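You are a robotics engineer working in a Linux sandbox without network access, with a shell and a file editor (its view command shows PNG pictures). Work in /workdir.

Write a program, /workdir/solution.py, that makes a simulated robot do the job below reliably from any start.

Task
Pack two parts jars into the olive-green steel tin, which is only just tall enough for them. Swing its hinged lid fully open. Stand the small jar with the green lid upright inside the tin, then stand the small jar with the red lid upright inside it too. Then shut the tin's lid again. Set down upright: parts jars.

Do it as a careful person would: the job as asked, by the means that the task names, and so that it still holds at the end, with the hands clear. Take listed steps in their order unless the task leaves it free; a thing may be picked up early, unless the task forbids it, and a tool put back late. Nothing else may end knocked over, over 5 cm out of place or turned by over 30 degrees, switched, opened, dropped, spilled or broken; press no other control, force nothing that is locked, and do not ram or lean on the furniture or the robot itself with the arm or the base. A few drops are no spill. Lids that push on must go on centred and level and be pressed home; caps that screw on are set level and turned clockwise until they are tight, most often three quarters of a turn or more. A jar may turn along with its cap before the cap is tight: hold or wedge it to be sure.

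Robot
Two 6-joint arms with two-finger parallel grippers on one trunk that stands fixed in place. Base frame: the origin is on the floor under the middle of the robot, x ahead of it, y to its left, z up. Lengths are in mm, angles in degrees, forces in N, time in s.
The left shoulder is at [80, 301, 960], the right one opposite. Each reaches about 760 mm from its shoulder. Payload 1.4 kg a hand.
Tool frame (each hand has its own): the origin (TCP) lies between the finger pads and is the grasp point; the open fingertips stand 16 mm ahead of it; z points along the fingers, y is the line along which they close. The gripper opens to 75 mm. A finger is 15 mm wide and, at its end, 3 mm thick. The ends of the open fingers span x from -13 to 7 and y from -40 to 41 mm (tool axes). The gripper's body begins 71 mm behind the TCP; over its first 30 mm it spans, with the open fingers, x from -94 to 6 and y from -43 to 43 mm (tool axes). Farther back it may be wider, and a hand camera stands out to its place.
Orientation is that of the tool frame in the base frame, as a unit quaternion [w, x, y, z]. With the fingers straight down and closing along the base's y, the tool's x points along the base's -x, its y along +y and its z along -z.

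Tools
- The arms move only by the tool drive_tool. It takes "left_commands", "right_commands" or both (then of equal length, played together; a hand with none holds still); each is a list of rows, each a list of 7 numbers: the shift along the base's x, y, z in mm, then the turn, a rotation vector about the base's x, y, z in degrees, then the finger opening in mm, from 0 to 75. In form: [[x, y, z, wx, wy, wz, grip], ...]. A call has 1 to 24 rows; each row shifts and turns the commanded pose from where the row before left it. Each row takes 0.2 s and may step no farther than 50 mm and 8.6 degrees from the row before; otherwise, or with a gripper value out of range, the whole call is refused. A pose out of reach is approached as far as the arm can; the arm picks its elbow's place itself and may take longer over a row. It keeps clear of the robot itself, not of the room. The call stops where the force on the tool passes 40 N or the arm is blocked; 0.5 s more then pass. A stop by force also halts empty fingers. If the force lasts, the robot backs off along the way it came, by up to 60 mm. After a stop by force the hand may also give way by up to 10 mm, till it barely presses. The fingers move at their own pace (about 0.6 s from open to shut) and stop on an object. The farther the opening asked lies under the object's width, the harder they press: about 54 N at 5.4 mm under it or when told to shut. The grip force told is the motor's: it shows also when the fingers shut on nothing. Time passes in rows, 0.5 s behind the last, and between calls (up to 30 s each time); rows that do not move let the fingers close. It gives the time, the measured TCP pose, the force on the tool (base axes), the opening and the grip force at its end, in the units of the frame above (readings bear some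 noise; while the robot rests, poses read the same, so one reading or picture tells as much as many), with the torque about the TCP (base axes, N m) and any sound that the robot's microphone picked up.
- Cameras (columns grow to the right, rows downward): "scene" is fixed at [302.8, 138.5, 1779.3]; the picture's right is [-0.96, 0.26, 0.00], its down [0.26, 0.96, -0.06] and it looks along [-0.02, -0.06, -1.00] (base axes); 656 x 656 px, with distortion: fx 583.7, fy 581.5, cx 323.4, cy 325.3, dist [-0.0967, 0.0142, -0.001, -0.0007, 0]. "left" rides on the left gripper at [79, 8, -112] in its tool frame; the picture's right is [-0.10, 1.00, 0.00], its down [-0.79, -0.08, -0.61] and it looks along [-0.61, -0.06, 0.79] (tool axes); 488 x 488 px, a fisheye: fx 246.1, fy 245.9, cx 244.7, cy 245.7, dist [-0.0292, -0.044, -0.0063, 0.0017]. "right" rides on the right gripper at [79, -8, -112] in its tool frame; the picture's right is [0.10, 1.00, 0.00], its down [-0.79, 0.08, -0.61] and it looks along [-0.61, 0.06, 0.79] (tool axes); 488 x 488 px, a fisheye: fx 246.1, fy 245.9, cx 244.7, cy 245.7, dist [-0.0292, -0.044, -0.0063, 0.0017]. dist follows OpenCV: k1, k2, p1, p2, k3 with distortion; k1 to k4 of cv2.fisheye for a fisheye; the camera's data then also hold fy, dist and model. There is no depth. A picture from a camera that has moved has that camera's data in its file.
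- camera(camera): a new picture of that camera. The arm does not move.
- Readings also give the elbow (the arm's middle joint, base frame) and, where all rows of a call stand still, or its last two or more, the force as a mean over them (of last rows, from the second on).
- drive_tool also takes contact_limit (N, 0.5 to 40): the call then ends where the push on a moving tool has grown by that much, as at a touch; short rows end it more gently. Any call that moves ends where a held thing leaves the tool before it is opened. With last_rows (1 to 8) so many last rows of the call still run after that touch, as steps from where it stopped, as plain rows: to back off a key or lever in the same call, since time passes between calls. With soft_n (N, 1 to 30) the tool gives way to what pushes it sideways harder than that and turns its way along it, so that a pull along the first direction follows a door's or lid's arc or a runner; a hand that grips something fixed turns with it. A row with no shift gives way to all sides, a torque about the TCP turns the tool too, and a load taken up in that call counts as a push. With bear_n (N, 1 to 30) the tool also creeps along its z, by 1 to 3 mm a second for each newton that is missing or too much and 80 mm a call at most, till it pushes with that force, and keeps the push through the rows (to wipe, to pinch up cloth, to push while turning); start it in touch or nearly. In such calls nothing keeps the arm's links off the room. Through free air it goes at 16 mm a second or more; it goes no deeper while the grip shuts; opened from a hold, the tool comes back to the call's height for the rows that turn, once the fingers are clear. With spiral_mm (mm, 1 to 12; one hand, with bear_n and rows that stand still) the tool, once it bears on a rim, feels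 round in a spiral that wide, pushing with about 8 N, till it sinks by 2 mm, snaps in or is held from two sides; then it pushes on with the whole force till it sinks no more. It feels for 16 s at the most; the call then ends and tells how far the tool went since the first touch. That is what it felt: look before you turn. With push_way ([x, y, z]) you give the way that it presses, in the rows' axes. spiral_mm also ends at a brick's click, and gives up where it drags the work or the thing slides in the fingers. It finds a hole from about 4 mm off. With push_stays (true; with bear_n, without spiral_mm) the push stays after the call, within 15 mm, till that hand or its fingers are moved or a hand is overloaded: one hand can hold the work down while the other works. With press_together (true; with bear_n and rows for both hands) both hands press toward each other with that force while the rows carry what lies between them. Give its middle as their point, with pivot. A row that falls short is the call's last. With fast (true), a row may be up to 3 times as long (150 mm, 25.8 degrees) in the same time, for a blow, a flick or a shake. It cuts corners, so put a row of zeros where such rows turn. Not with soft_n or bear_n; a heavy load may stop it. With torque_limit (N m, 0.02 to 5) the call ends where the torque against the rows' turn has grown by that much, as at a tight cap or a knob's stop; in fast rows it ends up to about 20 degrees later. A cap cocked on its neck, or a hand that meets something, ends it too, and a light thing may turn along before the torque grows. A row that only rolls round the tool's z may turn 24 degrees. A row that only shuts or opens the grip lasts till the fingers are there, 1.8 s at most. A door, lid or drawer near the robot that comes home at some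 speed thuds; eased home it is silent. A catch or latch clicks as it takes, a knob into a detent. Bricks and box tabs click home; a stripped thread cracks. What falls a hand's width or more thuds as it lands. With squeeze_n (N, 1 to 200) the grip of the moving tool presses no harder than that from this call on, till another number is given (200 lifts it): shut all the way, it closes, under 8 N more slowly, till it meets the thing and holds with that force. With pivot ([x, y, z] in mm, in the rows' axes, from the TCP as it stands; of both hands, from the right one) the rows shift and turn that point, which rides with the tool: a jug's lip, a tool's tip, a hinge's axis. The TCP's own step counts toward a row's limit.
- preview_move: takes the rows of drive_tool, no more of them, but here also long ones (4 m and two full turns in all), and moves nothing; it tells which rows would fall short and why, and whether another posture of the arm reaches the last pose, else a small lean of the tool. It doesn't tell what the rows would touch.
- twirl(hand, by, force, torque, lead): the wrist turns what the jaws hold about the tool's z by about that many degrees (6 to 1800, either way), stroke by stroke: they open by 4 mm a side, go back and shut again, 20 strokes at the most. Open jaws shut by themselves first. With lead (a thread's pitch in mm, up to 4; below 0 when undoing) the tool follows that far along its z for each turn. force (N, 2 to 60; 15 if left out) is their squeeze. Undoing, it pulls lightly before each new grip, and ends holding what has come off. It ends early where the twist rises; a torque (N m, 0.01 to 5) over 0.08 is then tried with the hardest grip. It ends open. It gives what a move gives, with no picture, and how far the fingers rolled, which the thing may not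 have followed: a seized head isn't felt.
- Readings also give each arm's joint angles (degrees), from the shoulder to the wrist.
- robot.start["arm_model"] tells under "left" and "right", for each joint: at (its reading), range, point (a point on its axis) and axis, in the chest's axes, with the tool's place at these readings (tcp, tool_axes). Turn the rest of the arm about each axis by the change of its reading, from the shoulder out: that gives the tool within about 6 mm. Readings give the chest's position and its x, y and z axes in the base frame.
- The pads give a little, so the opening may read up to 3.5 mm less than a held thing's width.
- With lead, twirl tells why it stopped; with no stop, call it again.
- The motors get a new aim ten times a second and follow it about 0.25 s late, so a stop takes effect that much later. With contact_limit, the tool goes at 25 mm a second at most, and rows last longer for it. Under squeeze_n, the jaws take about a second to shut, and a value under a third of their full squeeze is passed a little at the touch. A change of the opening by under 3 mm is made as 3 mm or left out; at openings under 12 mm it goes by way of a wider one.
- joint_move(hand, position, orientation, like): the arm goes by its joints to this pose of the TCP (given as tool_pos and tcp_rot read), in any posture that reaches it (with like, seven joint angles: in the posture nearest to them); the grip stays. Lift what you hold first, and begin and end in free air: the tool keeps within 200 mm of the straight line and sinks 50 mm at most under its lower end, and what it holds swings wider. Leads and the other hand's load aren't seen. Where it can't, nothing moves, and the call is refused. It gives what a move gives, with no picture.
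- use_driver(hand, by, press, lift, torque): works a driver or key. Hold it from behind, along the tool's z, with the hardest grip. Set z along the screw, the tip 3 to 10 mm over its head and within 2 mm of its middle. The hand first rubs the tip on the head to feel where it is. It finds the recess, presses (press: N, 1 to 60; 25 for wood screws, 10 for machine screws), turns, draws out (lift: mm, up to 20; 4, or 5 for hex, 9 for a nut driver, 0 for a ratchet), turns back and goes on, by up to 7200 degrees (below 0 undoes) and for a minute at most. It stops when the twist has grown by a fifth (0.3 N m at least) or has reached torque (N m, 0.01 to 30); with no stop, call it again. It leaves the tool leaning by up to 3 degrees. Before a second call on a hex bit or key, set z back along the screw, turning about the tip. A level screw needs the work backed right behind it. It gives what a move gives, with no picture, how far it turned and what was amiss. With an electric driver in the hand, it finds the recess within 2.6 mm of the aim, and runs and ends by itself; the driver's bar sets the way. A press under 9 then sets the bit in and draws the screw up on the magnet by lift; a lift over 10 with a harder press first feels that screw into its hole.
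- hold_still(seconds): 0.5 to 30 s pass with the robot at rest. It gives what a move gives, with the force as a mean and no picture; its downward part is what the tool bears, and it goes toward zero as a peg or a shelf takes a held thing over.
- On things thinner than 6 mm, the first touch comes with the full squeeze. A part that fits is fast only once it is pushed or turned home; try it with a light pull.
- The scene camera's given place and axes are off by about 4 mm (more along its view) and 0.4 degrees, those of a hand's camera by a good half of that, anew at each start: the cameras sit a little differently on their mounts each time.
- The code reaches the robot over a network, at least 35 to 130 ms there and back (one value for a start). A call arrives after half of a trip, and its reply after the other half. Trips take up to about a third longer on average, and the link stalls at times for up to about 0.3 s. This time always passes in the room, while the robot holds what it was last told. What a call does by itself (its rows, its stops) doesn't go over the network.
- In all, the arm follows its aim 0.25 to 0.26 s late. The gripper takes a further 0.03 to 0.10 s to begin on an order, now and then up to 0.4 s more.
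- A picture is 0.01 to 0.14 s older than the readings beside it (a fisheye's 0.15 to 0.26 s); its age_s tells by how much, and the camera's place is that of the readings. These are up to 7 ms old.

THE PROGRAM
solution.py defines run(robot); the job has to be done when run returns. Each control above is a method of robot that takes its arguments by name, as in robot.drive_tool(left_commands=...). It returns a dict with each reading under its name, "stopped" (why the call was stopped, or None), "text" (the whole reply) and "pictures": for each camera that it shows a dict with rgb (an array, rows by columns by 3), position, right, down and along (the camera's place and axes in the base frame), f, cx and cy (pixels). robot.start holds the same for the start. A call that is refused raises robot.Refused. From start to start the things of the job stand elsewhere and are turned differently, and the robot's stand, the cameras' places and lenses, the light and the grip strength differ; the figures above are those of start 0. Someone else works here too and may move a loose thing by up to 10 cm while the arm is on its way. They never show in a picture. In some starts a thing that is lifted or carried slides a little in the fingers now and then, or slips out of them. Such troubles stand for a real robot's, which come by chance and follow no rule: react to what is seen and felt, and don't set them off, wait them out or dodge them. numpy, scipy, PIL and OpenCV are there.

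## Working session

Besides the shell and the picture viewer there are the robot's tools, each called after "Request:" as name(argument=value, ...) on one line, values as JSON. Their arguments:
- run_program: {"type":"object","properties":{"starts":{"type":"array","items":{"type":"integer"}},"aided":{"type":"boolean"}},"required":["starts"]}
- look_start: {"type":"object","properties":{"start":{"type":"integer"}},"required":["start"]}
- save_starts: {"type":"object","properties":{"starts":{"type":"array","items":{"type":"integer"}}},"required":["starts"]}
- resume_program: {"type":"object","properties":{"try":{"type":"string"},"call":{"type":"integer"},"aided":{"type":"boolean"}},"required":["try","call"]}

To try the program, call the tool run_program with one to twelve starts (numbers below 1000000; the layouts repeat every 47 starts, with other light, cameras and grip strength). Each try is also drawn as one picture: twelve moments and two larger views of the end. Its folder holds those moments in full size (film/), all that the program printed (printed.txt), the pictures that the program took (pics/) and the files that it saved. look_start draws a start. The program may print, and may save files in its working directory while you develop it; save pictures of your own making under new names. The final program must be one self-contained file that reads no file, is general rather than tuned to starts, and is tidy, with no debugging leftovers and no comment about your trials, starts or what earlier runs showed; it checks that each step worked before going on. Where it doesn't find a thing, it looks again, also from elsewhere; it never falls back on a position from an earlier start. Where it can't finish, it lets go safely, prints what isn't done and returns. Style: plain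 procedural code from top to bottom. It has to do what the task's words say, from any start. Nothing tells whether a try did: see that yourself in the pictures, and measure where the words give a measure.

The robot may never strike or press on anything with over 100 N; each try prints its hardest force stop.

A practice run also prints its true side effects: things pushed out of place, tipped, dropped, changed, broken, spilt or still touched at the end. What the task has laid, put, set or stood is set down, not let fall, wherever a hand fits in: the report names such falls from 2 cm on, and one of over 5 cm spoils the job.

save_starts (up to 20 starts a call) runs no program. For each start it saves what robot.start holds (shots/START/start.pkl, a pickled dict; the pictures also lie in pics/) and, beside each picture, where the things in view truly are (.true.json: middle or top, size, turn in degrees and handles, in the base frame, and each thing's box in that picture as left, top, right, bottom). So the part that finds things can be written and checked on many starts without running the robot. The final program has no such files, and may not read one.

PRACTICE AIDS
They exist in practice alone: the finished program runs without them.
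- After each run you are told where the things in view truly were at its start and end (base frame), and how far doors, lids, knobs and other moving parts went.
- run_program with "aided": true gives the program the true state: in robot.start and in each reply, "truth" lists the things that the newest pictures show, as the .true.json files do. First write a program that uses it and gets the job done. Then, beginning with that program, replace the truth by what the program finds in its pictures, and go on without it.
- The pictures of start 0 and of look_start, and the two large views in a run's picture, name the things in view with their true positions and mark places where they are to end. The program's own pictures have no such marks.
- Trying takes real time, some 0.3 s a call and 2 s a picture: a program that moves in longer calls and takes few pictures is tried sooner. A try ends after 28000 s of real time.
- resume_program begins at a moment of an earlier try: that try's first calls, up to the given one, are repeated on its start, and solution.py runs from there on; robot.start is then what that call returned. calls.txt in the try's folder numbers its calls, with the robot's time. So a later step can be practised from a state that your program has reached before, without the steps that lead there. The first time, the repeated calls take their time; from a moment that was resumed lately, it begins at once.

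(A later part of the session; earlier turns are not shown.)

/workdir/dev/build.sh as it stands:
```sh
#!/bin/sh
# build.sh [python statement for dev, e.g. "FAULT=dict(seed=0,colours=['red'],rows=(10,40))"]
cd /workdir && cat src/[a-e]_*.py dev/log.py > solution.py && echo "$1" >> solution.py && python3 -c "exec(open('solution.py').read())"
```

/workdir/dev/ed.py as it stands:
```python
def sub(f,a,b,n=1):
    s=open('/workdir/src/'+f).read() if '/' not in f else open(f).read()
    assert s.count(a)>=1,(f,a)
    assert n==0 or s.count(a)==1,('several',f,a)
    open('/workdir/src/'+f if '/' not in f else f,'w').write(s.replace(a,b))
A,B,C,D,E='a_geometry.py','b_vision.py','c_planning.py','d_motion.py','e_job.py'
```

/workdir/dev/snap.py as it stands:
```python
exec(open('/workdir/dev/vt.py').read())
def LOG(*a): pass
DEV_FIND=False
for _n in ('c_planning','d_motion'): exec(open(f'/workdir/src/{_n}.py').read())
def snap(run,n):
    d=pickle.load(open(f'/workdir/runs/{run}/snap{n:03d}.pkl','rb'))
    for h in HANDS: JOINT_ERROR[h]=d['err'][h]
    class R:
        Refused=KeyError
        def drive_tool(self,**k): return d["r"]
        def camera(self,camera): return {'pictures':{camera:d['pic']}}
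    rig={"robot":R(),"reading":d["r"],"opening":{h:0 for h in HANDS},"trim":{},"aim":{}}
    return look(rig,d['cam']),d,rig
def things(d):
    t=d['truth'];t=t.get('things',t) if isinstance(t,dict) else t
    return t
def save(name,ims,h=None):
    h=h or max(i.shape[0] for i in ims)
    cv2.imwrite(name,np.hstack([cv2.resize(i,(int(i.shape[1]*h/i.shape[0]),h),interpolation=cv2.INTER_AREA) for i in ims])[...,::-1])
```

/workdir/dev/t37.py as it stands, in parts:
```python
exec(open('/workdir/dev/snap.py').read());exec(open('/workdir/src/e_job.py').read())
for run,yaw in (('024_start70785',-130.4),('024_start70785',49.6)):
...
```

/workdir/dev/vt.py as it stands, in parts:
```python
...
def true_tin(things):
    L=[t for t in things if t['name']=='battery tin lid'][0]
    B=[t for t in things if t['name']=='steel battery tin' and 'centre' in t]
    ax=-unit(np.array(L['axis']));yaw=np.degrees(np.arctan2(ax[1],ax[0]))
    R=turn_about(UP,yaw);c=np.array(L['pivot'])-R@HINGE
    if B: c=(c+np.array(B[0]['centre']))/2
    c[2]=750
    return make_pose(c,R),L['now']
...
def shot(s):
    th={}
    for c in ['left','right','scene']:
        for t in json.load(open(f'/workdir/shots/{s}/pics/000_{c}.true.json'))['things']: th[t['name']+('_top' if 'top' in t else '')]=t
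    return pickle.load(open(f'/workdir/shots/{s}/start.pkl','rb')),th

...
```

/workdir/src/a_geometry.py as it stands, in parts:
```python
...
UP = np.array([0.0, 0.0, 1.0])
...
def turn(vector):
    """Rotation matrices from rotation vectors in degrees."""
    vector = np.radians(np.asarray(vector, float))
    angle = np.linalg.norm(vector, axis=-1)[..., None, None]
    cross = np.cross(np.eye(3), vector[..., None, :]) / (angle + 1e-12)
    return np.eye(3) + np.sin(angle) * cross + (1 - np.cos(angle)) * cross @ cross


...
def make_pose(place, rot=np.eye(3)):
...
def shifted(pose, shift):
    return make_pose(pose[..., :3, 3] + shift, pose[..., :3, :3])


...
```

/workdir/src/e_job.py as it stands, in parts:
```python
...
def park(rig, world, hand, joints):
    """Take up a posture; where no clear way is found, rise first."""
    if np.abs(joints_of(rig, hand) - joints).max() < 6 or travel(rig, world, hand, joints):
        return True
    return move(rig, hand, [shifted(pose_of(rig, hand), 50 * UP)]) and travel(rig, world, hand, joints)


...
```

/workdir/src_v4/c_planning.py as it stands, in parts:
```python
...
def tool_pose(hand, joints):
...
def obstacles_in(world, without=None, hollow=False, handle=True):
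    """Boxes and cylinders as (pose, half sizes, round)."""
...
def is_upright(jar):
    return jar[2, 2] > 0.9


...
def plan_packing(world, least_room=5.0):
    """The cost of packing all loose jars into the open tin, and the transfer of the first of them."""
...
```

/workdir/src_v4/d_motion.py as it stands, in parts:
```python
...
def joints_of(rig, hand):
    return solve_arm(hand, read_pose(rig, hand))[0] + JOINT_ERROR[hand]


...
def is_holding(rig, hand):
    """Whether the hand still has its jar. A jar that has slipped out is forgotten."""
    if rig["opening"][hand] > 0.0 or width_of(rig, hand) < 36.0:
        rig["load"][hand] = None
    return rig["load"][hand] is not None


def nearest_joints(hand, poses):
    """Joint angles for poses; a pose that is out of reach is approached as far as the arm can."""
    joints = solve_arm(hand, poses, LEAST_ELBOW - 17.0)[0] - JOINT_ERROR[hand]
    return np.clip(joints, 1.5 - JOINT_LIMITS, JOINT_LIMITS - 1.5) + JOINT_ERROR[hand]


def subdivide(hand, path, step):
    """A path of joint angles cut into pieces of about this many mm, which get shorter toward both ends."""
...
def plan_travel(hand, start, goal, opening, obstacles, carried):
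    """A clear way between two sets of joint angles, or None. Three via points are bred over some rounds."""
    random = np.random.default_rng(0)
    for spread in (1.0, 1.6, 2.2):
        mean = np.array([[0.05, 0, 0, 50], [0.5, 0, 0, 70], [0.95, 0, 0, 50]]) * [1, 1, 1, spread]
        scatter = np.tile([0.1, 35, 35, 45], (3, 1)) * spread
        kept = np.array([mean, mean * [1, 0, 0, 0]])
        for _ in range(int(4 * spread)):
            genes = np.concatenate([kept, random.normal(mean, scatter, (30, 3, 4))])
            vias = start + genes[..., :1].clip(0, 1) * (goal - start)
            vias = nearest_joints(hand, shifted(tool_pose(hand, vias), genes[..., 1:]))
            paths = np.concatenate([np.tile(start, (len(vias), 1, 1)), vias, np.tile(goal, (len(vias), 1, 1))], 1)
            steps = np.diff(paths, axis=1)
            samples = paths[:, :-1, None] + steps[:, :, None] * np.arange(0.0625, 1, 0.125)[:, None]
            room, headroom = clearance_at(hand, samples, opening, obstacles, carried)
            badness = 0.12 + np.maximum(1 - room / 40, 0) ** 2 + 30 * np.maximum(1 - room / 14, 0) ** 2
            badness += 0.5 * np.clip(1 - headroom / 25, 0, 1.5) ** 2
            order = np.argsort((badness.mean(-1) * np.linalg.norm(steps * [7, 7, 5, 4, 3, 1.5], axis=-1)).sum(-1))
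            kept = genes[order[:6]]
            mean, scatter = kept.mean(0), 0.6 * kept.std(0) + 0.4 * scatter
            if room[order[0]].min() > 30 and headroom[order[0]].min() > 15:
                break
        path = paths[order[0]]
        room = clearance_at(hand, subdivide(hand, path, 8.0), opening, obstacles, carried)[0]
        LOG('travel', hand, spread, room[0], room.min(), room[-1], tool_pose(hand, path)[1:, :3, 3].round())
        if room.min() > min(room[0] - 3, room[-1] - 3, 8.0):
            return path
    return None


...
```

```bash
cd /workdir; cat dev/brief.py; python3 dev/brief.py runs/026_*; grep -v -e travel -e SNAP -e TRUTH runs/026_start170329/log.txt | cut -c1-170
```

```text
# brief.py RUNDIR... : one line of events a run
import sys,re
for d in sys.argv[1:]:
    out=[];last={}
    for l in open(d+'/log.txt'):
        w=l.split();t=w[0];k=w[1]
        if k=='TRUTH':
            for n,v in re.findall(r'(steel|green|red)=\[([^\]]*)\]',l):
                p=[float(x) for x in v.split(',')]
                if n in last and max(abs(a-b) for a,b in zip(p,last[n]))>15 and (n=='steel' or (p[2]<803 and last[n][2]<803) or p[2]<795): out.append(f'<{n} {last[n]}->{p}>'.replace('.0',''))
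                last[n]=p
            m=re.search(r'lid=([-0-9.]+)',l)
            if m and abs(float(m[1])-last.get('lid',0))>0.8: out.append('lid='+m[1]);last['lid']=float(m[1])
            m=re.search(r'tilt (\d+)',l)
            if m and int(m[1])>5: out.append('TILT'+m[1])
        elif k=='survey': out.append('S' if w[2]=='()' else 'S!'+l.split('survey')[1].split(')')[0])
        elif k=='SNAP' and w[3]=='scene': out.append('.')
        elif k in('pinch','led','grip','lowered'): out.append(k[:3]+('' if w[2]=='True' else '!!')+(w[3][:4] if k in('grip','lowered') else '')+'@'+t.split('.')[0])
        elif k=='locate_tin' and (float(w[2])<.75 or float(w[3])<.33): out.append(f'tin?{w[2]}/{w[3]}@{t}')
        elif k=='locate_jar' and float(w[3])<.8: out.append(f'jar?{w[3]}@{t}')
        elif k in('STOPPED','HEARD','NOTE'): out.append('['+' '.join(w[1:])[:70]+']')
        elif k=='END': out.append(f'END {t} cpu {w[3]}')
    print(d.split('/')[-1],' '.join(out))
026_start165489 . . S pin@78 led@88 . . S pin@143 led@156 . . S [NOTE transfer green right 0.72 stand_in_tin 30.00] gri44.1@206 low43.9@225 . . S [NOTE transfer red left 1.00 stand_in_tin 45.00] gri45.1@273 low44.7@295 . S pin@332 led@346 [HEARD heard: thud] . S pin@377 led@386 . S END 397.2 cpu 68.84
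026_start170329 . . S pin@77 led@85 . . S pin@149 led@163 . . S [NOTE transfer green right 0.92 stand_in_tin 45.00] gri44.5@225 low44.5@243 . . S [NOTE transfer red left 0.11 stand_in_tin 20.00] gri44.7@297 low44.7@313 . S pin@351 led@364 [HEARD heard: thud] . . S pin@413 led@421 . . S END 455.8 cpu 83.93
026_start70785 . S pin@31 led@46 . S pin@81 led@86 . S [NOTE transfer green right 0.54 stand_in_tin 35.00] gri45.1@119 low45.1@133 . S [NOTE transfer red right 0.39 stand_in_tin 40.00] gri44.6@170 low44.6@187 . S pin@230 led@247 . S END 260.0 cpu 14.64
  27.6 survey () ([560.6 82.9] -53.52 -0.70) {green:[642.3 -74.2 808. ] red:[405.9 164.4 808. ]} ()
  32.4 tin place 4.41
  68.0 locate_tin 0.92 0.88 [ -6.9 -10.5 2.9] [ 3. -1.9 0.1] -0.33
  68.0 calibrate left [ 0.8 0.2 0. -0. -2.1 -0.2]
  71.0 locate_tin 0.94 0.84 [ 0.1 -0.4 1. ] [ 0.5 -0.5 0.3] -0.06
  77.4 pinch True 5.70 [-0.1 1. -0.7]
  85.1 led True 5.90 [1. 2.1 1.1]
  89.5 locate_tin 0.98 0.89 [2.6 1.2 1.8] [-0.1 -0.1 -1. ] 0.84
 129.1 survey () ([542. 63.9] -24.35 0.17) {red:[401.4 156.6 808. ] green:[642.5 -90.4 808. ]} ()
 133.4 tin place 1.71
 140.2 locate_tin 0.97 0.91 [-1.8 -7.6 0.6] [ 1.3 -1.2 0.2] 0.51
 140.2 calibrate left [ 1.2 0.2 0.1 0.1 -2.8 -0.1]
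 143.2 locate_tin 0.97 0.86 [-0.3 -0.5 0.1] [ 0.2 -0.2 0.3] 0.58
 149.2 pinch True 5.90 [ 2.8 -0.9 -1. ]
 159.1 locate_tin 0.95 0.70 [ 3.3 -1.3 -1.4] [-0.2 -0.2 3.8] 87.53
 163.2 led True 5.90 [-0.2 -2.4 2.3]
 167.5 locate_tin 0.92 0.89 [ 2.7 -0.2 2.4] [-0.5 -0.1 0.1] 99.22
 200.8 survey () ([544.6 67.6] -21.43 100.44) {red:[399.2 155.6 808. ] green:[641.6 -91.2 808. ]} ()
 205.4 NOTE transfer green right 0.92 stand_in_tin 45.00
 211.7 locate_jar green 1.00 1.00 [0.5 7.3 0.7] [ 0.3 -0.5 -0. ]
 215.8 locate_jar green 1.00 1.00 [-0.8 -2.9 0.7] [ 0.4 -1.1 -0. ]
 225.0 grip True 44.50 18.40 [0.8 0.3 0.1]
 230.8 locate_jar green 1.00 1.00 [-1.2 -2.4 0.3] [ 1. -0. -0.]
 230.8 locate_tin 0.99 0.59 [-5.3 0.1 4.2] [ 1.9 -0.5 -0.8] 100.21
 230.8 calibrate right [ 0. 0.3 0. 0.4 -0.2 -1.3]
 230.8 release 0.65
 243.5 lowered True 44.50 [-0.1 0.5 -1.1] (-2.80 -1.80 2.20)
 249.2 locate_jar green 1.00 1.00 [0.5 0.3 0.9] [-1. 0.4 -0. ]
 273.4 survey () ([543.8 67.8] -21.42 100.47) {green:[574. 56.8 809.7] red:[398.8 155.5 808. ]} (green)
 278.0 NOTE transfer red left 0.11 stand_in_tin 20.00
 284.1 locate_jar red 1.00 1.00 [-3.8 -0.4 -3.2] [ 0.6 -0.5 0. ]
 288.1 locate_jar red 1.00 1.00 [ 0.1 -0.8 0.3] [ 0.6 -0.4 -0. ]
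 297.2 grip True 44.70 18.30 [-0.8 0.2 -0.3]
 303.6 locate_jar red 0.97 1.00 [-0. -3.6 -0.5] [ 0.7 0.6 -0. ]
 303.6 locate_tin 0.96 0.59 [-3.7 -6.2 0.8] [ 0.8 -0.9 0.2] 99.11
 303.6 calibrate left [ 1.5 0.3 0.1 0.3 -3.1 0.1]
 303.6 release 0.27
 313.3 lowered True 44.70 [-0.4 -0.3 -2.3] (-1.50 1.10 1.60)
 319.0 locate_jar red 0.97 1.00 [ 1.9 -0.3 -1.6] [ 0.7 -0.6 0. ]
 327.3 survey () ([543.6 67.9] -21.44 100.64) {green:[573.8 56.9 809.7] red:[512.3 71.6 806.1]} (green red)
 337.5 locate_tin 0.96 0.91 [ -0.7 -13.6 -0. ] [ 0.2 -0.9 1.2] 99.17
 337.5 calibrate left [ 1.7 0.3 -0.1 0.5 -3.5 0. ]
 341.5 locate_tin 0.89 0.76 [0.2 0.2 1. ] [-0.2 -0.6 -0.1] 99.49
 351.9 pinch True 5.90 [ 0.5 -0.1 -0.4]
 364.5 led True 5.90 [0.6 3.2 1. ]
 364.5 HEARD heard: thud
 369.0 locate_tin 0.97 0.91 [-1.2 2.9 -1. ] [0.6 1.1 0.3] 0.72
 390.5 survey () ([539.5 61.5] -20.57 0.14) {green:[569.9 51. 809.7] red:[508.2 64.8 806.1]} (green red)
 402.3 locate_tin 0.98 0.96 [ 0.4 -2.7 -0.4] [ 0.7 -0. 0.2] 0.63
 402.3 calibrate left [ 1.7 0.3 -0.1 0.5 -3.6 0.1]
 406.4 locate_tin 0.98 0.87 [ 0.6 1.4 -0.6] [ 0.1 -0.1 0.4] 0.76
 413.9 pinch True 5.70 [ 1.4 -0.2 -1.9]
 421.6 led True 5.70 [ 0.8 -2. -1.5]
 426.0 locate_tin 0.96 0.88 [ 0. -2.4 -0. ] [ 0.6 -0.7 0.1] 0.92
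 451.4 survey () ([556.6 78.3] -53.06 -0.22) {green:[576.6 53.1 809.7] red:[531.9 97.9 806.1]} (green red)
 455.8 END cpu 83.93
```

```bash
cd /workdir; sed -n 80,92p runs/023_start209540/calls.txt | cut -c1-150; grep -n -e FAULT -e survey runs/023_start209540/log.txt | cut -c1-200
```

```text
80 135.2 s drive_tool
81 137.1 s drive_tool
82 142.5 s drive_tool
83 143.3 s joint_move
84 144.3 s drive_tool
85 149.8 s drive_tool
86 150.8 s drive_tool
87 150.8 s camera
88 153.9 s drive_tool
89 156.7 s drive_tool
90 156.8 s camera
91 162.4 s drive_tool
92 163.2 s drive_tool
6:   9.4 survey () ([463.1 -86. ] 60.29 0.35) {green:[ 621.6 -106.7 808. ] red:[377.9 133.8 808. ] blue:[ 714.9 -170.1 808. ]}
27:  58.5 survey () ([457.9 -82.8] 60.21 103.32) {green:[ 621.6 -106.7 808. ] red:[377.8 133.9 808. ] blue:[ 714.9 -170.1 808. ]}
51: 111.4 survey () ([460.9 -82.5] 59.82 99.53) {green:[488.1 -52.9 808. ] red:[377.9 133.9 808. ] blue:[ 714.9 -170.1 808. ]}
62: 135.2 NOTE FAULT drop (370.50 106.80 960.30) 0.00
103: 229.2 survey (the red jar) ([460.4 -83.2] 60.00 99.32) {green:[488.1 -52.9 808. ] blue:[ 714.9 -170.1 808. ]}
```

Request:
resume_program(try="023_start209540", call=87, aided=true)

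```text
start 209540: the program ran to its end; ended at 446 s after 174 calls; force stops 0; side effects: standoff21 tipped; standoff22 tipped; picture: runs/027_start209540/film.png
truly, at the start (base frame, mm): battery tin lid middle [465.0, -83.0, 814.0], turned to -0.0 degrees (shut 0.0, open 100.0); M5 parts jar middle [619.0, -102.0, 777.0], turned -45.0 degrees; M3 parts jar middle [378.0, 138.0, 777.0], turned -45.0 degrees; red jar lid middle [378.0, 138.0, 802.0], turned -45.0 degrees; steel battery tin middle [460.0, -80.0, 781.0], turned 60.0 degrees; green jar lid middle [619.0, -102.0, 802.0], turned -45.0 degrees; radio throttle stick middle [536.0, 262.0, 811.0], turned to -25.0 degrees (shut -25.0, open 25.0); parts dish middle [447.0, 309.0, 762.0], turned -45.0 degrees; circuit board middle [385.0, 357.0, 756.0], turned -53.0 degrees; radio yaw gimbal middle [544.0, 270.0, 788.0], turned to 0.0 degrees (shut -25.0, open 25.0); radio power button middle [574.0, 235.0, 792.0], slid to -0.0 (shut 0.0, open 2.0); radio pitch stick middle [609.0, 205.0, 814.0], turned to -0.0 degrees (shut -25.0, open 25.0); radio controller middle [579.0, 240.0, 774.0], turned -45.0 degrees; radio arm switch middle [559.0, 302.0, 803.0], turned to -20.0 degrees (shut -20.0, open 20.0); circuit board middle [332.0, 410.0, 756.0], turned -39.0 degrees; radio roll gimbal middle [609.0, 205.0, 788.0], turned to 0.0 degrees (shut -25.0, open 25.0)
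truly, at the end (base frame, mm): battery tin lid middle [463.0, -80.0, 814.0], turned to -0.0 degrees (shut 0.0, open 100.0); steel battery tin top [458.0, -77.0, 752.0], turned 61.0 degrees; M3 parts jar middle [484.0, -53.0, 779.0], turned 37.0 degrees; circuit board middle [332.0, 410.0, 756.0], turned -39.0 degrees; soldering iron middle [348.0, 589.0, 790.0], turned 45.0 degrees; circuit board middle [385.0, 357.0, 756.0], turned -53.0 degrees; iron stand middle [339.0, 580.0, 775.0], turned -45.0 degrees; soldering iron cord middle [178.0, 612.0, 756.0]; nail brush middle [484.0, 463.0, 767.0], turned 35.0 degrees; parts dish middle [447.0, 309.0, 762.0], turned -45.0 degrees; soldering temperature dial middle [307.0, 762.0, 828.0], turned to -125.0 degrees (shut -125.0, open 125.0); insulating tape middle [537.0, 396.0, 759.0], turned -45.0 degrees; radio throttle stick middle [536.0, 262.0, 811.0], turned to -25.0 degrees (shut -25.0, open 25.0); radio arm switch middle [559.0, 302.0, 803.0], turned to -20.0 degrees (shut -20.0, open 20.0); radio yaw gimbal middle [544.0, 270.0, 788.0], turned to -0.0 degrees (shut -25.0, open 25.0); soldering station middle [339.0, 764.0, 785.0], turned -45.0 degrees
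truly, parts that move: battery tin lid turns from 0 (shut) to 100 (open) degrees: -0 at the start, -0 to 99.7 on the way, -0 at the end; radio throttle stick turns from -25 (shut) to 25 (open) degrees: -25 at the start, -25 to -25 on the way, -25 at the end; radio yaw gimbal turns from -25 (shut) to 25 (open) degrees: 0 at the start, 0 to 0 on the way, -0 at the end; radio power button slides from 0 (shut) to 2 (open) mm: -0 at the start, -0 to -0 on the way, -0 at the end; radio pitch stick turns from -25 (shut) to 25 (open) degrees: -0 at the start, -0 to -0 on the way, 0 at the end; radio arm switch turns from -20 (shut) to 20 (open) degrees: -20 at the start, -20 to -20 on the way, -20 at the end; radio roll gimbal turns from -25 (shut) to 25 (open) degrees: 0 at the start, 0 to 0 on the way, -0 at the end; brass wool slides from 0 (shut) to 7 (open) mm: -0 at the start, -0 to -0 on the way, -0 at the end
Done: both jars stand in the tin and its lid is shut.
```

```bash
cd /workdir; python3 dev/brief.py runs/027_*; grep -v -e travel -e SNAP runs/027_start209540/log.txt | cut -c1-190 | head -70
```

```text
027_start209540 . lid=98.9 S [NOTE transfer green right 0.54 stand_in_tin 15.00] TILT89 TILT89 gri43.9@179 low43.8@193 TILT89 . S [NOTE transfer red left 0.04 put_on_bench 10.00] TILT89 TILT89 jar?0.78@217.5 gri42.6@226 <red [442, 96, 772]->[440, 94, 795]> TILT90 jar?0.72@229.2 low42.6@240 . S [NOTE transfer red left 1.33 put_on_bench 60.00] <red [440, 94, 795]->[436, 121, 772]> TILT89 TILT89 gri44.0@276 <red [436, 121, 772]->[439, 119, 797]> TILT89 low!!44.0@293 . TILT49 S TILT49 low44.0@317 . S [NOTE transfer red right 0.64 stand_in_tin 45.00] gri43.5@356 tin?0.96/0.28@366.1 . TILT36 S low43.4@389 . S pin@422 [HEARD heard: thud] led@436 lid=-0.0 . S END 446.0 cpu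 17.56
 150.8 TRUTH lid=98.9
 150.8 survey () ([460.3 -83.3] 60.03 99.34) {green:[488.1 -52.8 808. ] red:[448.4 89.9 773. ] blue:[ 714.9 -170.1 808. ]} ()
 150.8 NOTE transfer green right 0.54 stand_in_tin 15.00
 159.1 TRUTH lid=98.9 green=[487.0, -48.0, 804.0] yaw -14.0 steel=[458.0, -78.0, 781.0] yaw 60.0 red=[442.0, 96.0, 772.0] yaw -106.0 tilt 89
 159.1 locate_jar green 1.00 1.00 [-0.2 18.4 10. ] [ 1.2 -1.6 0.1]
 165.4 TRUTH lid=98.9 green=[487.0, -48.0, 804.0] yaw -14.0 steel=[458.0, -78.0, 781.0] yaw 60.0 red=[442.0, 96.0, 772.0] yaw -106.0 tilt 89
 165.4 locate_jar green 1.00 1.00 [ 0.2 -1.6 -1.7] [ 1.2 -1.4 0. ]
 179.6 grip True 43.90 15.70 [1.1 0.4 1. ]
 186.1 TRUTH lid=99.0 green=[446.0, -127.0, 879.0] yaw -15.0 tilt 1 steel=[458.0, -78.0, 781.0] yaw 60.0 red=[442.0, 96.0, 772.0] yaw -106.0 tilt 89
 186.1 locate_jar green 1.00 1.00 [ 1.8 -2. -3.3] [ 4.9 -2.9 -0. ]
 186.1 locate_tin 0.90 0.58 [ 3.2 21.9 8.3] [ 4. -2.5 2.9] 100.32
 186.1 calibrate right [-0.4 0.4 0.5 1.9 -2.3 1.8]
 186.1 release 0.31
 193.9 lowered True 43.80 [ 0.9 1.3 -2.3] (-0.90 -1.30 2.20)
 199.8 TRUTH lid=99.1 green=[449.0, -115.0, 804.0] yaw -12.0 steel=[458.0, -78.0, 781.0] yaw 60.0 red=[442.0, 96.0, 772.0] yaw -106.0 tilt 89
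 199.8 locate_jar green 0.97 1.00 [2.7 0.8 0.8] [-0.1 0. 0. ]
 204.8 TRUTH lid=99.1
 204.8 survey () ([460.8 -82.4] 59.85 99.35) {green:[ 450.8 -121.3 808. ] red:[448.3 89.8 773. ] blue:[ 714.9 -170.1 808. ]} (green)
 204.8 NOTE transfer red left 0.04 put_on_bench 10.00
 213.7 TRUTH lid=99.1 red=[442.0, 96.0, 772.0] yaw -106.0 tilt 89 steel=[458.0, -78.0, 781.0] yaw 60.0 green=[449.0, -115.0, 804.0] yaw -12.0
 213.7 locate_jar red 0.86 1.00 [-3.2 -2.3 -0.9] [-0.2 -0.6 -0. ]
 217.5 TRUTH lid=99.1 red=[442.0, 96.0, 772.0] yaw -106.0 tilt 89 steel=[458.0, -78.0, 781.0] yaw 60.0 green=[449.0, -115.0, 804.0] yaw -12.0
 217.5 locate_jar red 0.78 1.00 [-0.2 0.6 -0.4] [-0. -0.1 0.2]
 226.6 grip True 42.60 15.40 [-2.2 1.1 -1.3]
 229.2 TRUTH lid=99.1 red=[440.0, 94.0, 795.0] yaw -106.0 tilt 90 steel=[458.0, -78.0, 781.0] yaw 60.0 green=[449.0, -115.0, 804.0] yaw -12.0
 229.2 locate_jar red 0.72 1.00 [-1.1 -1. 0.1] [0.1 0.5 0.5]
 229.2 release inf
 229.2 release 0.04
 240.2 lowered True 42.60 [ 0.2 -0.1 -0.8] (-2.80 2.00 3.10)
 249.3 TRUTH lid=99.1
 249.3 survey () ([460.4 -83. ] 60.15 99.39) {green:[ 450.9 -121.4 808. ] red:[440.9 120.1 773. ] blue:[ 714.9 -170.1 808. ]} (green)
 249.3 NOTE transfer red left 1.33 put_on_bench 60.00
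 257.4 TRUTH lid=99.1 red=[436.0, 121.0, 772.0] yaw -45.0 tilt 89 steel=[458.0, -78.0, 781.0] yaw 60.0
 257.4 locate_jar red 1.00 1.00 [-3.8 -0.9 2.8] [-0. 0. 0.1]
 264.3 TRUTH lid=99.1 red=[436.0, 121.0, 772.0] yaw -45.0 tilt 89 steel=[458.0, -78.0, 781.0] yaw 60.0
 264.3 locate_jar red 1.00 1.00 [-0.8 -1.2 -0.3] [ 0.2 -0.2 -0. ]
 276.5 grip True 44.00 14.70 [-1.6 -0.3 -0.5]
 279.1 TRUTH lid=99.1 red=[439.0, 119.0, 797.0] yaw -45.0 tilt 89 steel=[458.0, -78.0, 781.0] yaw 60.0 green=[449.0, -115.0, 804.0] yaw -12.0
 279.1 locate_jar red 1.00 1.00 [-0.2 -0.1 -1.5] [ 0.9 -1. -0.5]
 279.1 release 0.50
 293.5 lowered False 44.00 [ 2.9 -1.3 14.4] (-4.00 0.20 11.70)
 302.6 TRUTH lid=99.1 red=[272.0, 443.0, 1025.0] yaw 1.0 tilt 49
 302.6 survey () ([460.3 -83.4] 60.06 99.50) {green:[ 450.8 -121.3 808. ] blue:[ 714.9 -170.1 808. ]} (green)
 302.6 release inf
 304.1 TRUTH lid=99.1 red=[272.0, 443.0, 1025.0] yaw 1.0 tilt 49
 304.1 locate_jar red 0.96 1.00 [ 0.4 -0.6 0.5] [ 0.3 -0.3 -0. ]
 304.1 release 0.48
 317.1 lowered True 44.00 [ 3.2 -3.5 0.3] (-0.70 -0.20 3.70)
 328.2 TRUTH lid=99.1
 328.2 survey () ([460.3 -83.2] 60.09 99.40) {green:[ 450.9 -121.3 808. ] red:[426. 90.5 808. ] blue:[ 714.9 -170.1 808. ]} (green)
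 328.2 NOTE transfer red right 0.64 stand_in_tin 45.00
 337.2 TRUTH lid=99.1 red=[426.0, 94.0, 802.0] yaw -93.0 steel=[458.0, -78.0, 781.0] yaw 60.0 green=[449.0, -115.0, 804.0] yaw -12.0
 337.2 locate_jar red 1.00 1.00 [-4.4 1.9 -2.2] [ 0.4 0.1 -0. ]
 342.1 TRUTH lid=99.1 red=[426.0, 94.0, 802.0] yaw -93.0 steel=[458.0, -78.0, 781.0] yaw 60.0 green=[449.0, -115.0, 804.0] yaw -12.0
 342.1 locate_jar red 1.00 1.00 [ 0.6 -2.3 2.4] [ 0.4 -0. 0. ]
 356.2 grip True 43.50 15.50 [-0.3 -0.8 -1.1]
 366.1 TRUTH lid=99.1 red=[478.0, -58.0, 883.0] yaw -3.0 tilt 4 green=[449.0, -115.0, 804.0] yaw -12.0 steel=[458.0, -78.0, 781.0] yaw 60.0
 366.1 locate_jar red 0.93 1.00 [ 1.9 -2.3 1.1] [-0.6 1.5 -0.1]
 366.1 locate_tin 0.96 0.28 [-3.5 0.5 0.7] [ 1.2 -0.9 -0.6] 99.25
 371.8 TRUTH lid=99.1 red=[276.0, -437.0, 1026.0] yaw -111.0 tilt 36
 371.8 survey () ([460.3 -83.4] 60.06 99.54) {green:[ 450.8 -121.3 808. ] blue:[ 714.9 -170.1 808. ]} (green)
 371.8 release 0.20
 380.2 TRUTH lid=99.1 red=[482.0, -57.0, 882.0] yaw 33.0 tilt 2 green=[449.0, -115.0, 804.0] yaw -12.0 steel=[458.0, -78.0, 781.0] yaw 60.0
 380.2 locate_jar red 0.85 1.00 [ 0.4 -3.2 1.4] [2. 1. 0.1]
 380.2 locate_tin 1.00 0.58 [-3.2 4.1 -0.8] [ 1.3 -1.7 -0.4] 98.47
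 380.2 calibrate right [-0.2 0.4 0.3 2.6 -2.7 2.3]
 380.2 release 0.63
 389.0 lowered True 43.40 [ 0.4 -0.3 0.3] (-3.10 -1.00 3.60)
 394.9 TRUTH lid=99.7 red=[484.0, -54.0, 804.0] yaw 36.0 green=[450.0, -115.0, 804.0] yaw -12.0 steel=[458.0, -78.0, 781.0] yaw 60.0
 394.9 locate_jar red 1.00 1.00 [ 3.1 1.2 -0.2] [-0.2 0.6 -0. ]
```

View /workdir/runs/027_start209540/film.png

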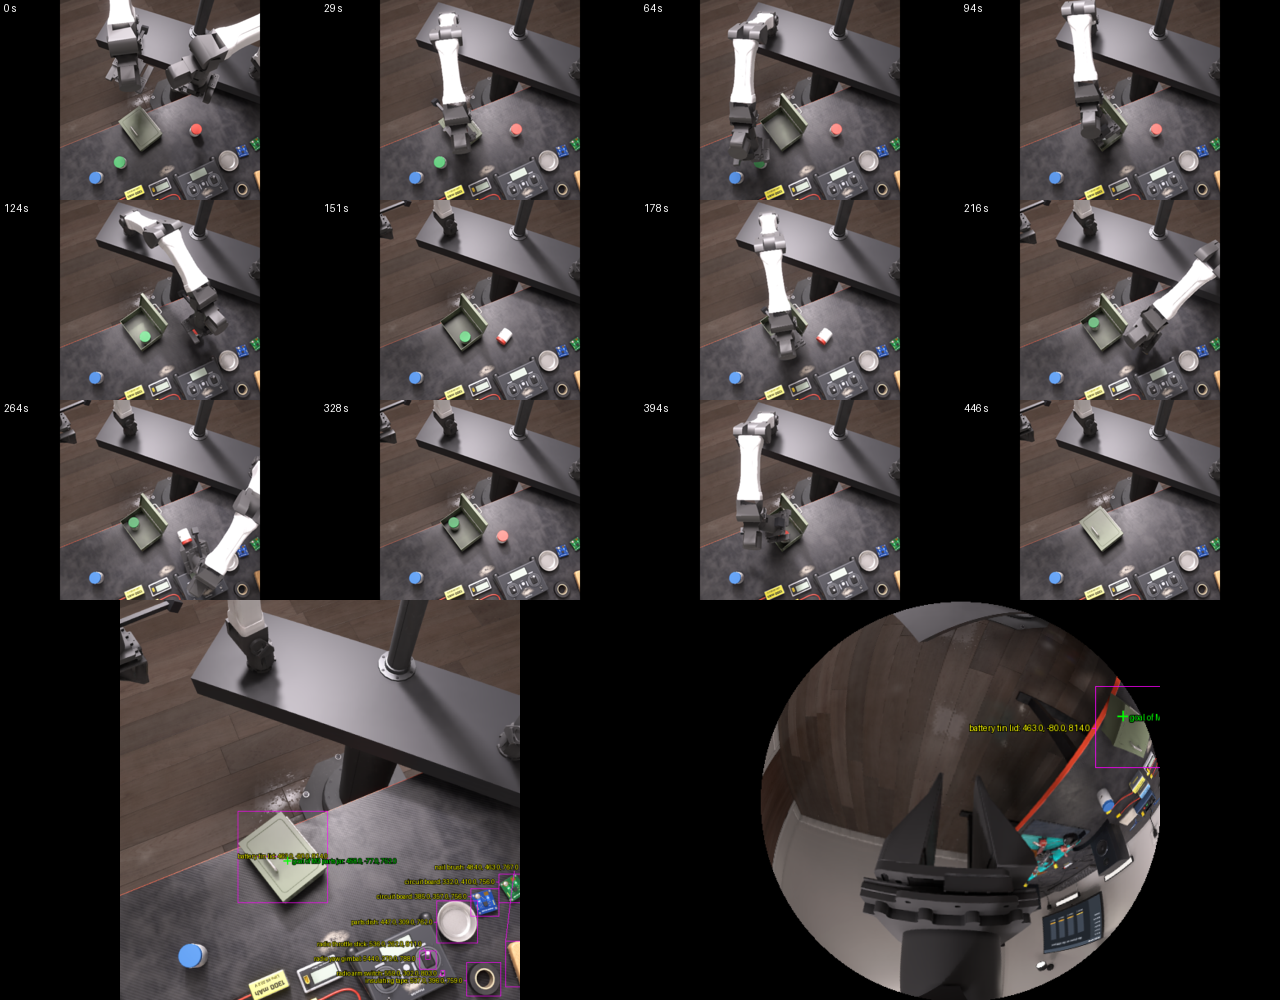

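```bash
cd /workdir; ls runs/023_start209540 | grep -v snap; grep -rl -i standoff runs/*/*.txt shots/0/pics/*.json start0 2>/dev/null | head; python3 - <<'EOF'
import json,glob,collections
c=collections.Counter()
for f in glob.glob('/workdir/shots/*/pics/*.true.json'):
    for t in json.load(open(f))['things']: c[t['name']]+=1
print(sorted(c))
EOF
ls runs/027_start209540/film
```

```text
calls.txt
film
film.png
log.txt
pics
printed.txt
solution.py
['M2 parts jar', 'M3 parts jar', 'M5 parts jar', 'battery checker', 'battery tin lid', 'blue battery', 'blue jar lid', 'brass wool', 'brass wool tip cleaner', 'charge lead plug', 'circuit board', 'green jar lid', 'insulating tape', 'iron stand', 'nail brush', 'parts dish', 'radio arm switch', 'radio beeper switch', 'radio controller', 'radio pitch stick', 'radio power button', 'radio roll gimbal', 'radio throttle stick', 'radio yaw gimbal', 'red jar lid', 'solder wire tube', 'soldering iron', 'soldering iron cord', 'soldering temperature dial', 'steel battery tin', 'yellow battery', 'yellow battery black lead', 'yellow battery red lead']
00_0s.png
01_29s.png
02_64s.png
03_94s.png
04_124s.png
05_151s.png
06_178s.png
07_216s.png
08_264s.png
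09_328s.png
10_394s.png
11_446s.png
```

```bash
cd /workdir; cat > dev/t38.py <<'EOF'
exec(open('/workdir/dev/snap.py').read());exec(open('/workdir/src/e_job.py').read())
out=[]
for s in range(40):
    st,th=shot(s)
    try: tin,a=true_tin(list(th.values()))
    except Exception as e: continue
    jars={}
    for c,n in (('green','M5 parts jar'),('red','M3 parts jar')):
        t=th.get(n) or th.get(c+' jar lid')
        if t: jars[c]=make_pose([*t['centre'][:2],808])
    if len(jars)<2: continue
    w={'tin':tin,'angle':100.,'jars':jars,'packed':[],'bare':[]}
    r=[]
    for c in ('green','red'):
        tr=plan_packing(w)[1]
        if tr is None: break
        _,hand,grip,slot,rel=tr
        carried=np.linalg.inv(grip)@w['jars'].pop(c)
        p=plan_travel(hand,nearest_joints(hand,shifted(grip,25*UP)),nearest_joints(hand,shifted(rel,80*UP)),46,obstacles_in(w),carried)
        if p is None: r.append('none');break
        P=tool_pose(hand,subdivide(hand,p,8.))@carried
        r.append(round(float(np.degrees(np.arccos(P[:,2,2].min())))))
        w['jars'][c]=slot;w['packed'].append(c)
    out.append((s,*r))
print(out)
EOF
python3 dev/t38.py
```

```text
[(0, 26, 2), (1, 0, 2), (2, 2), (3, 1, 1), (4, 0, 4), (5, 1, 3), (6, 1), (7, 1, 10), (8, 4, 1), (9, 2, 17), (10, 2, 2), (11, 2, 8), (12, 1, 6), (13, 1, 9), (14, 1, 1), (15, 0, 2), (16, 21, 1), (17, 2, 0), (18, 0, 12), (19, 12, 4), (20, 0, 5), (21, 31, 11), (22, 0, 11), (23, 11, 3), (24, 1, 0), (25, 8), (26, 9, 5), (27, 21, 5), (28, 10, 14), (29, 2, 3), (30, 7, 9), (31, 2, 5), (32, 0, 17), (33, 0, 12), (34, 7, 11), (35,), (36, 2, 0), (37, 7, 9), (38, 0, 16), (39, 4, 25)]
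```

```bash
cd /workdir; cat > /tmp/e.py <<'EOF'
exec(open('/workdir/dev/ed.py').read())
sub(D,'''    random = np.random.default_rng(0)
''','''    random = np.random.default_rng(0)
    level = carried is not None and all(is_upright(tool_pose(hand, end) @ carried) for end in (start, goal))
    jar_axis = carried[:3, 2] if level else np.zeros(3)
''')
sub(D,'''            vias = start + genes[..., :1].clip(0, 1) * (goal - start)
            vias = nearest_joints(hand, shifted(tool_pose(hand, vias), genes[..., 1:]))
''','''            vias = tool_pose(hand, start + genes[..., :1].clip(0, 1) * (goal - start))
            upright = turn(np.degrees(np.cross(vias[..., :3, :3] @ jar_axis, UP))) @ vias[..., :3, :3]
            vias = nearest_joints(hand, make_pose(vias[..., :3, 3] + genes[..., 1:], upright))
''')
sub(D,'''            badness += 0.5 * np.clip(1 - headroom / 25, 0, 1.5) ** 2
''','''            badness += 0.5 * np.clip(1 - headroom / 25, 0, 1.5) ** 2
            badness += 4.0 * ((tool_pose(hand, samples)[..., :2, :3] @ jar_axis) ** 2).sum(-1)
''')
sub(D,'''    """A clear way between two sets of joint angles, or None. Three via points are bred over some rounds."""''',
'''    """A clear way between two sets of joint angles, on which an upright jar stays so, or None.

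    Three via points are bred over some rounds.
    """''')
sub(E,'''    """Take up a posture; where no clear way is found, rise first."""
''','''    """Take up a posture, with a load kept level; where no clear way is found, rise first."""
    if is_holding(rig, hand):
        now = joints_of(rig, hand)
        joints = np.array([*joints[:3], min(now[1:4].sum() - joints[1:3].sum(), 85.0), *now[4:]])
''')
EOF
python3 /tmp/e.py && dev/build.sh; python3 dev/t38.py
```

```text
[(0, 14, 0), (1, 0, 0), (2, 0), (3, 0, 1), (4, 0, 1), (5, 0, 0), (6, 0), (7, 1, 3), (8, 1, 0), (9, 0, 8), (10, 0, 1), (11, 0, 0), (12, 0, 2), (13, 0, 3), (14, 0, 0), (15, 0, 0), (16, 6, 0), (17, 0, 0), (18, 0, 5), (19, 4, 1), (20, 0, 1), (21, 13, 2), (22, 0, 3), (23, 3, 1), (24, 0, 0), (25, 2), (26, 0, 1), (27, 7, 1), (28, 3, 4), (29, 2, 1), (30, 4, 5), (31, 1, 1), (32, 0, 6), (33, 0, 8), (34, 1, 3), (35,), (36, 0, 0), (37, 2, 3), (38, 0, 3), (39, 1, 5)]
```

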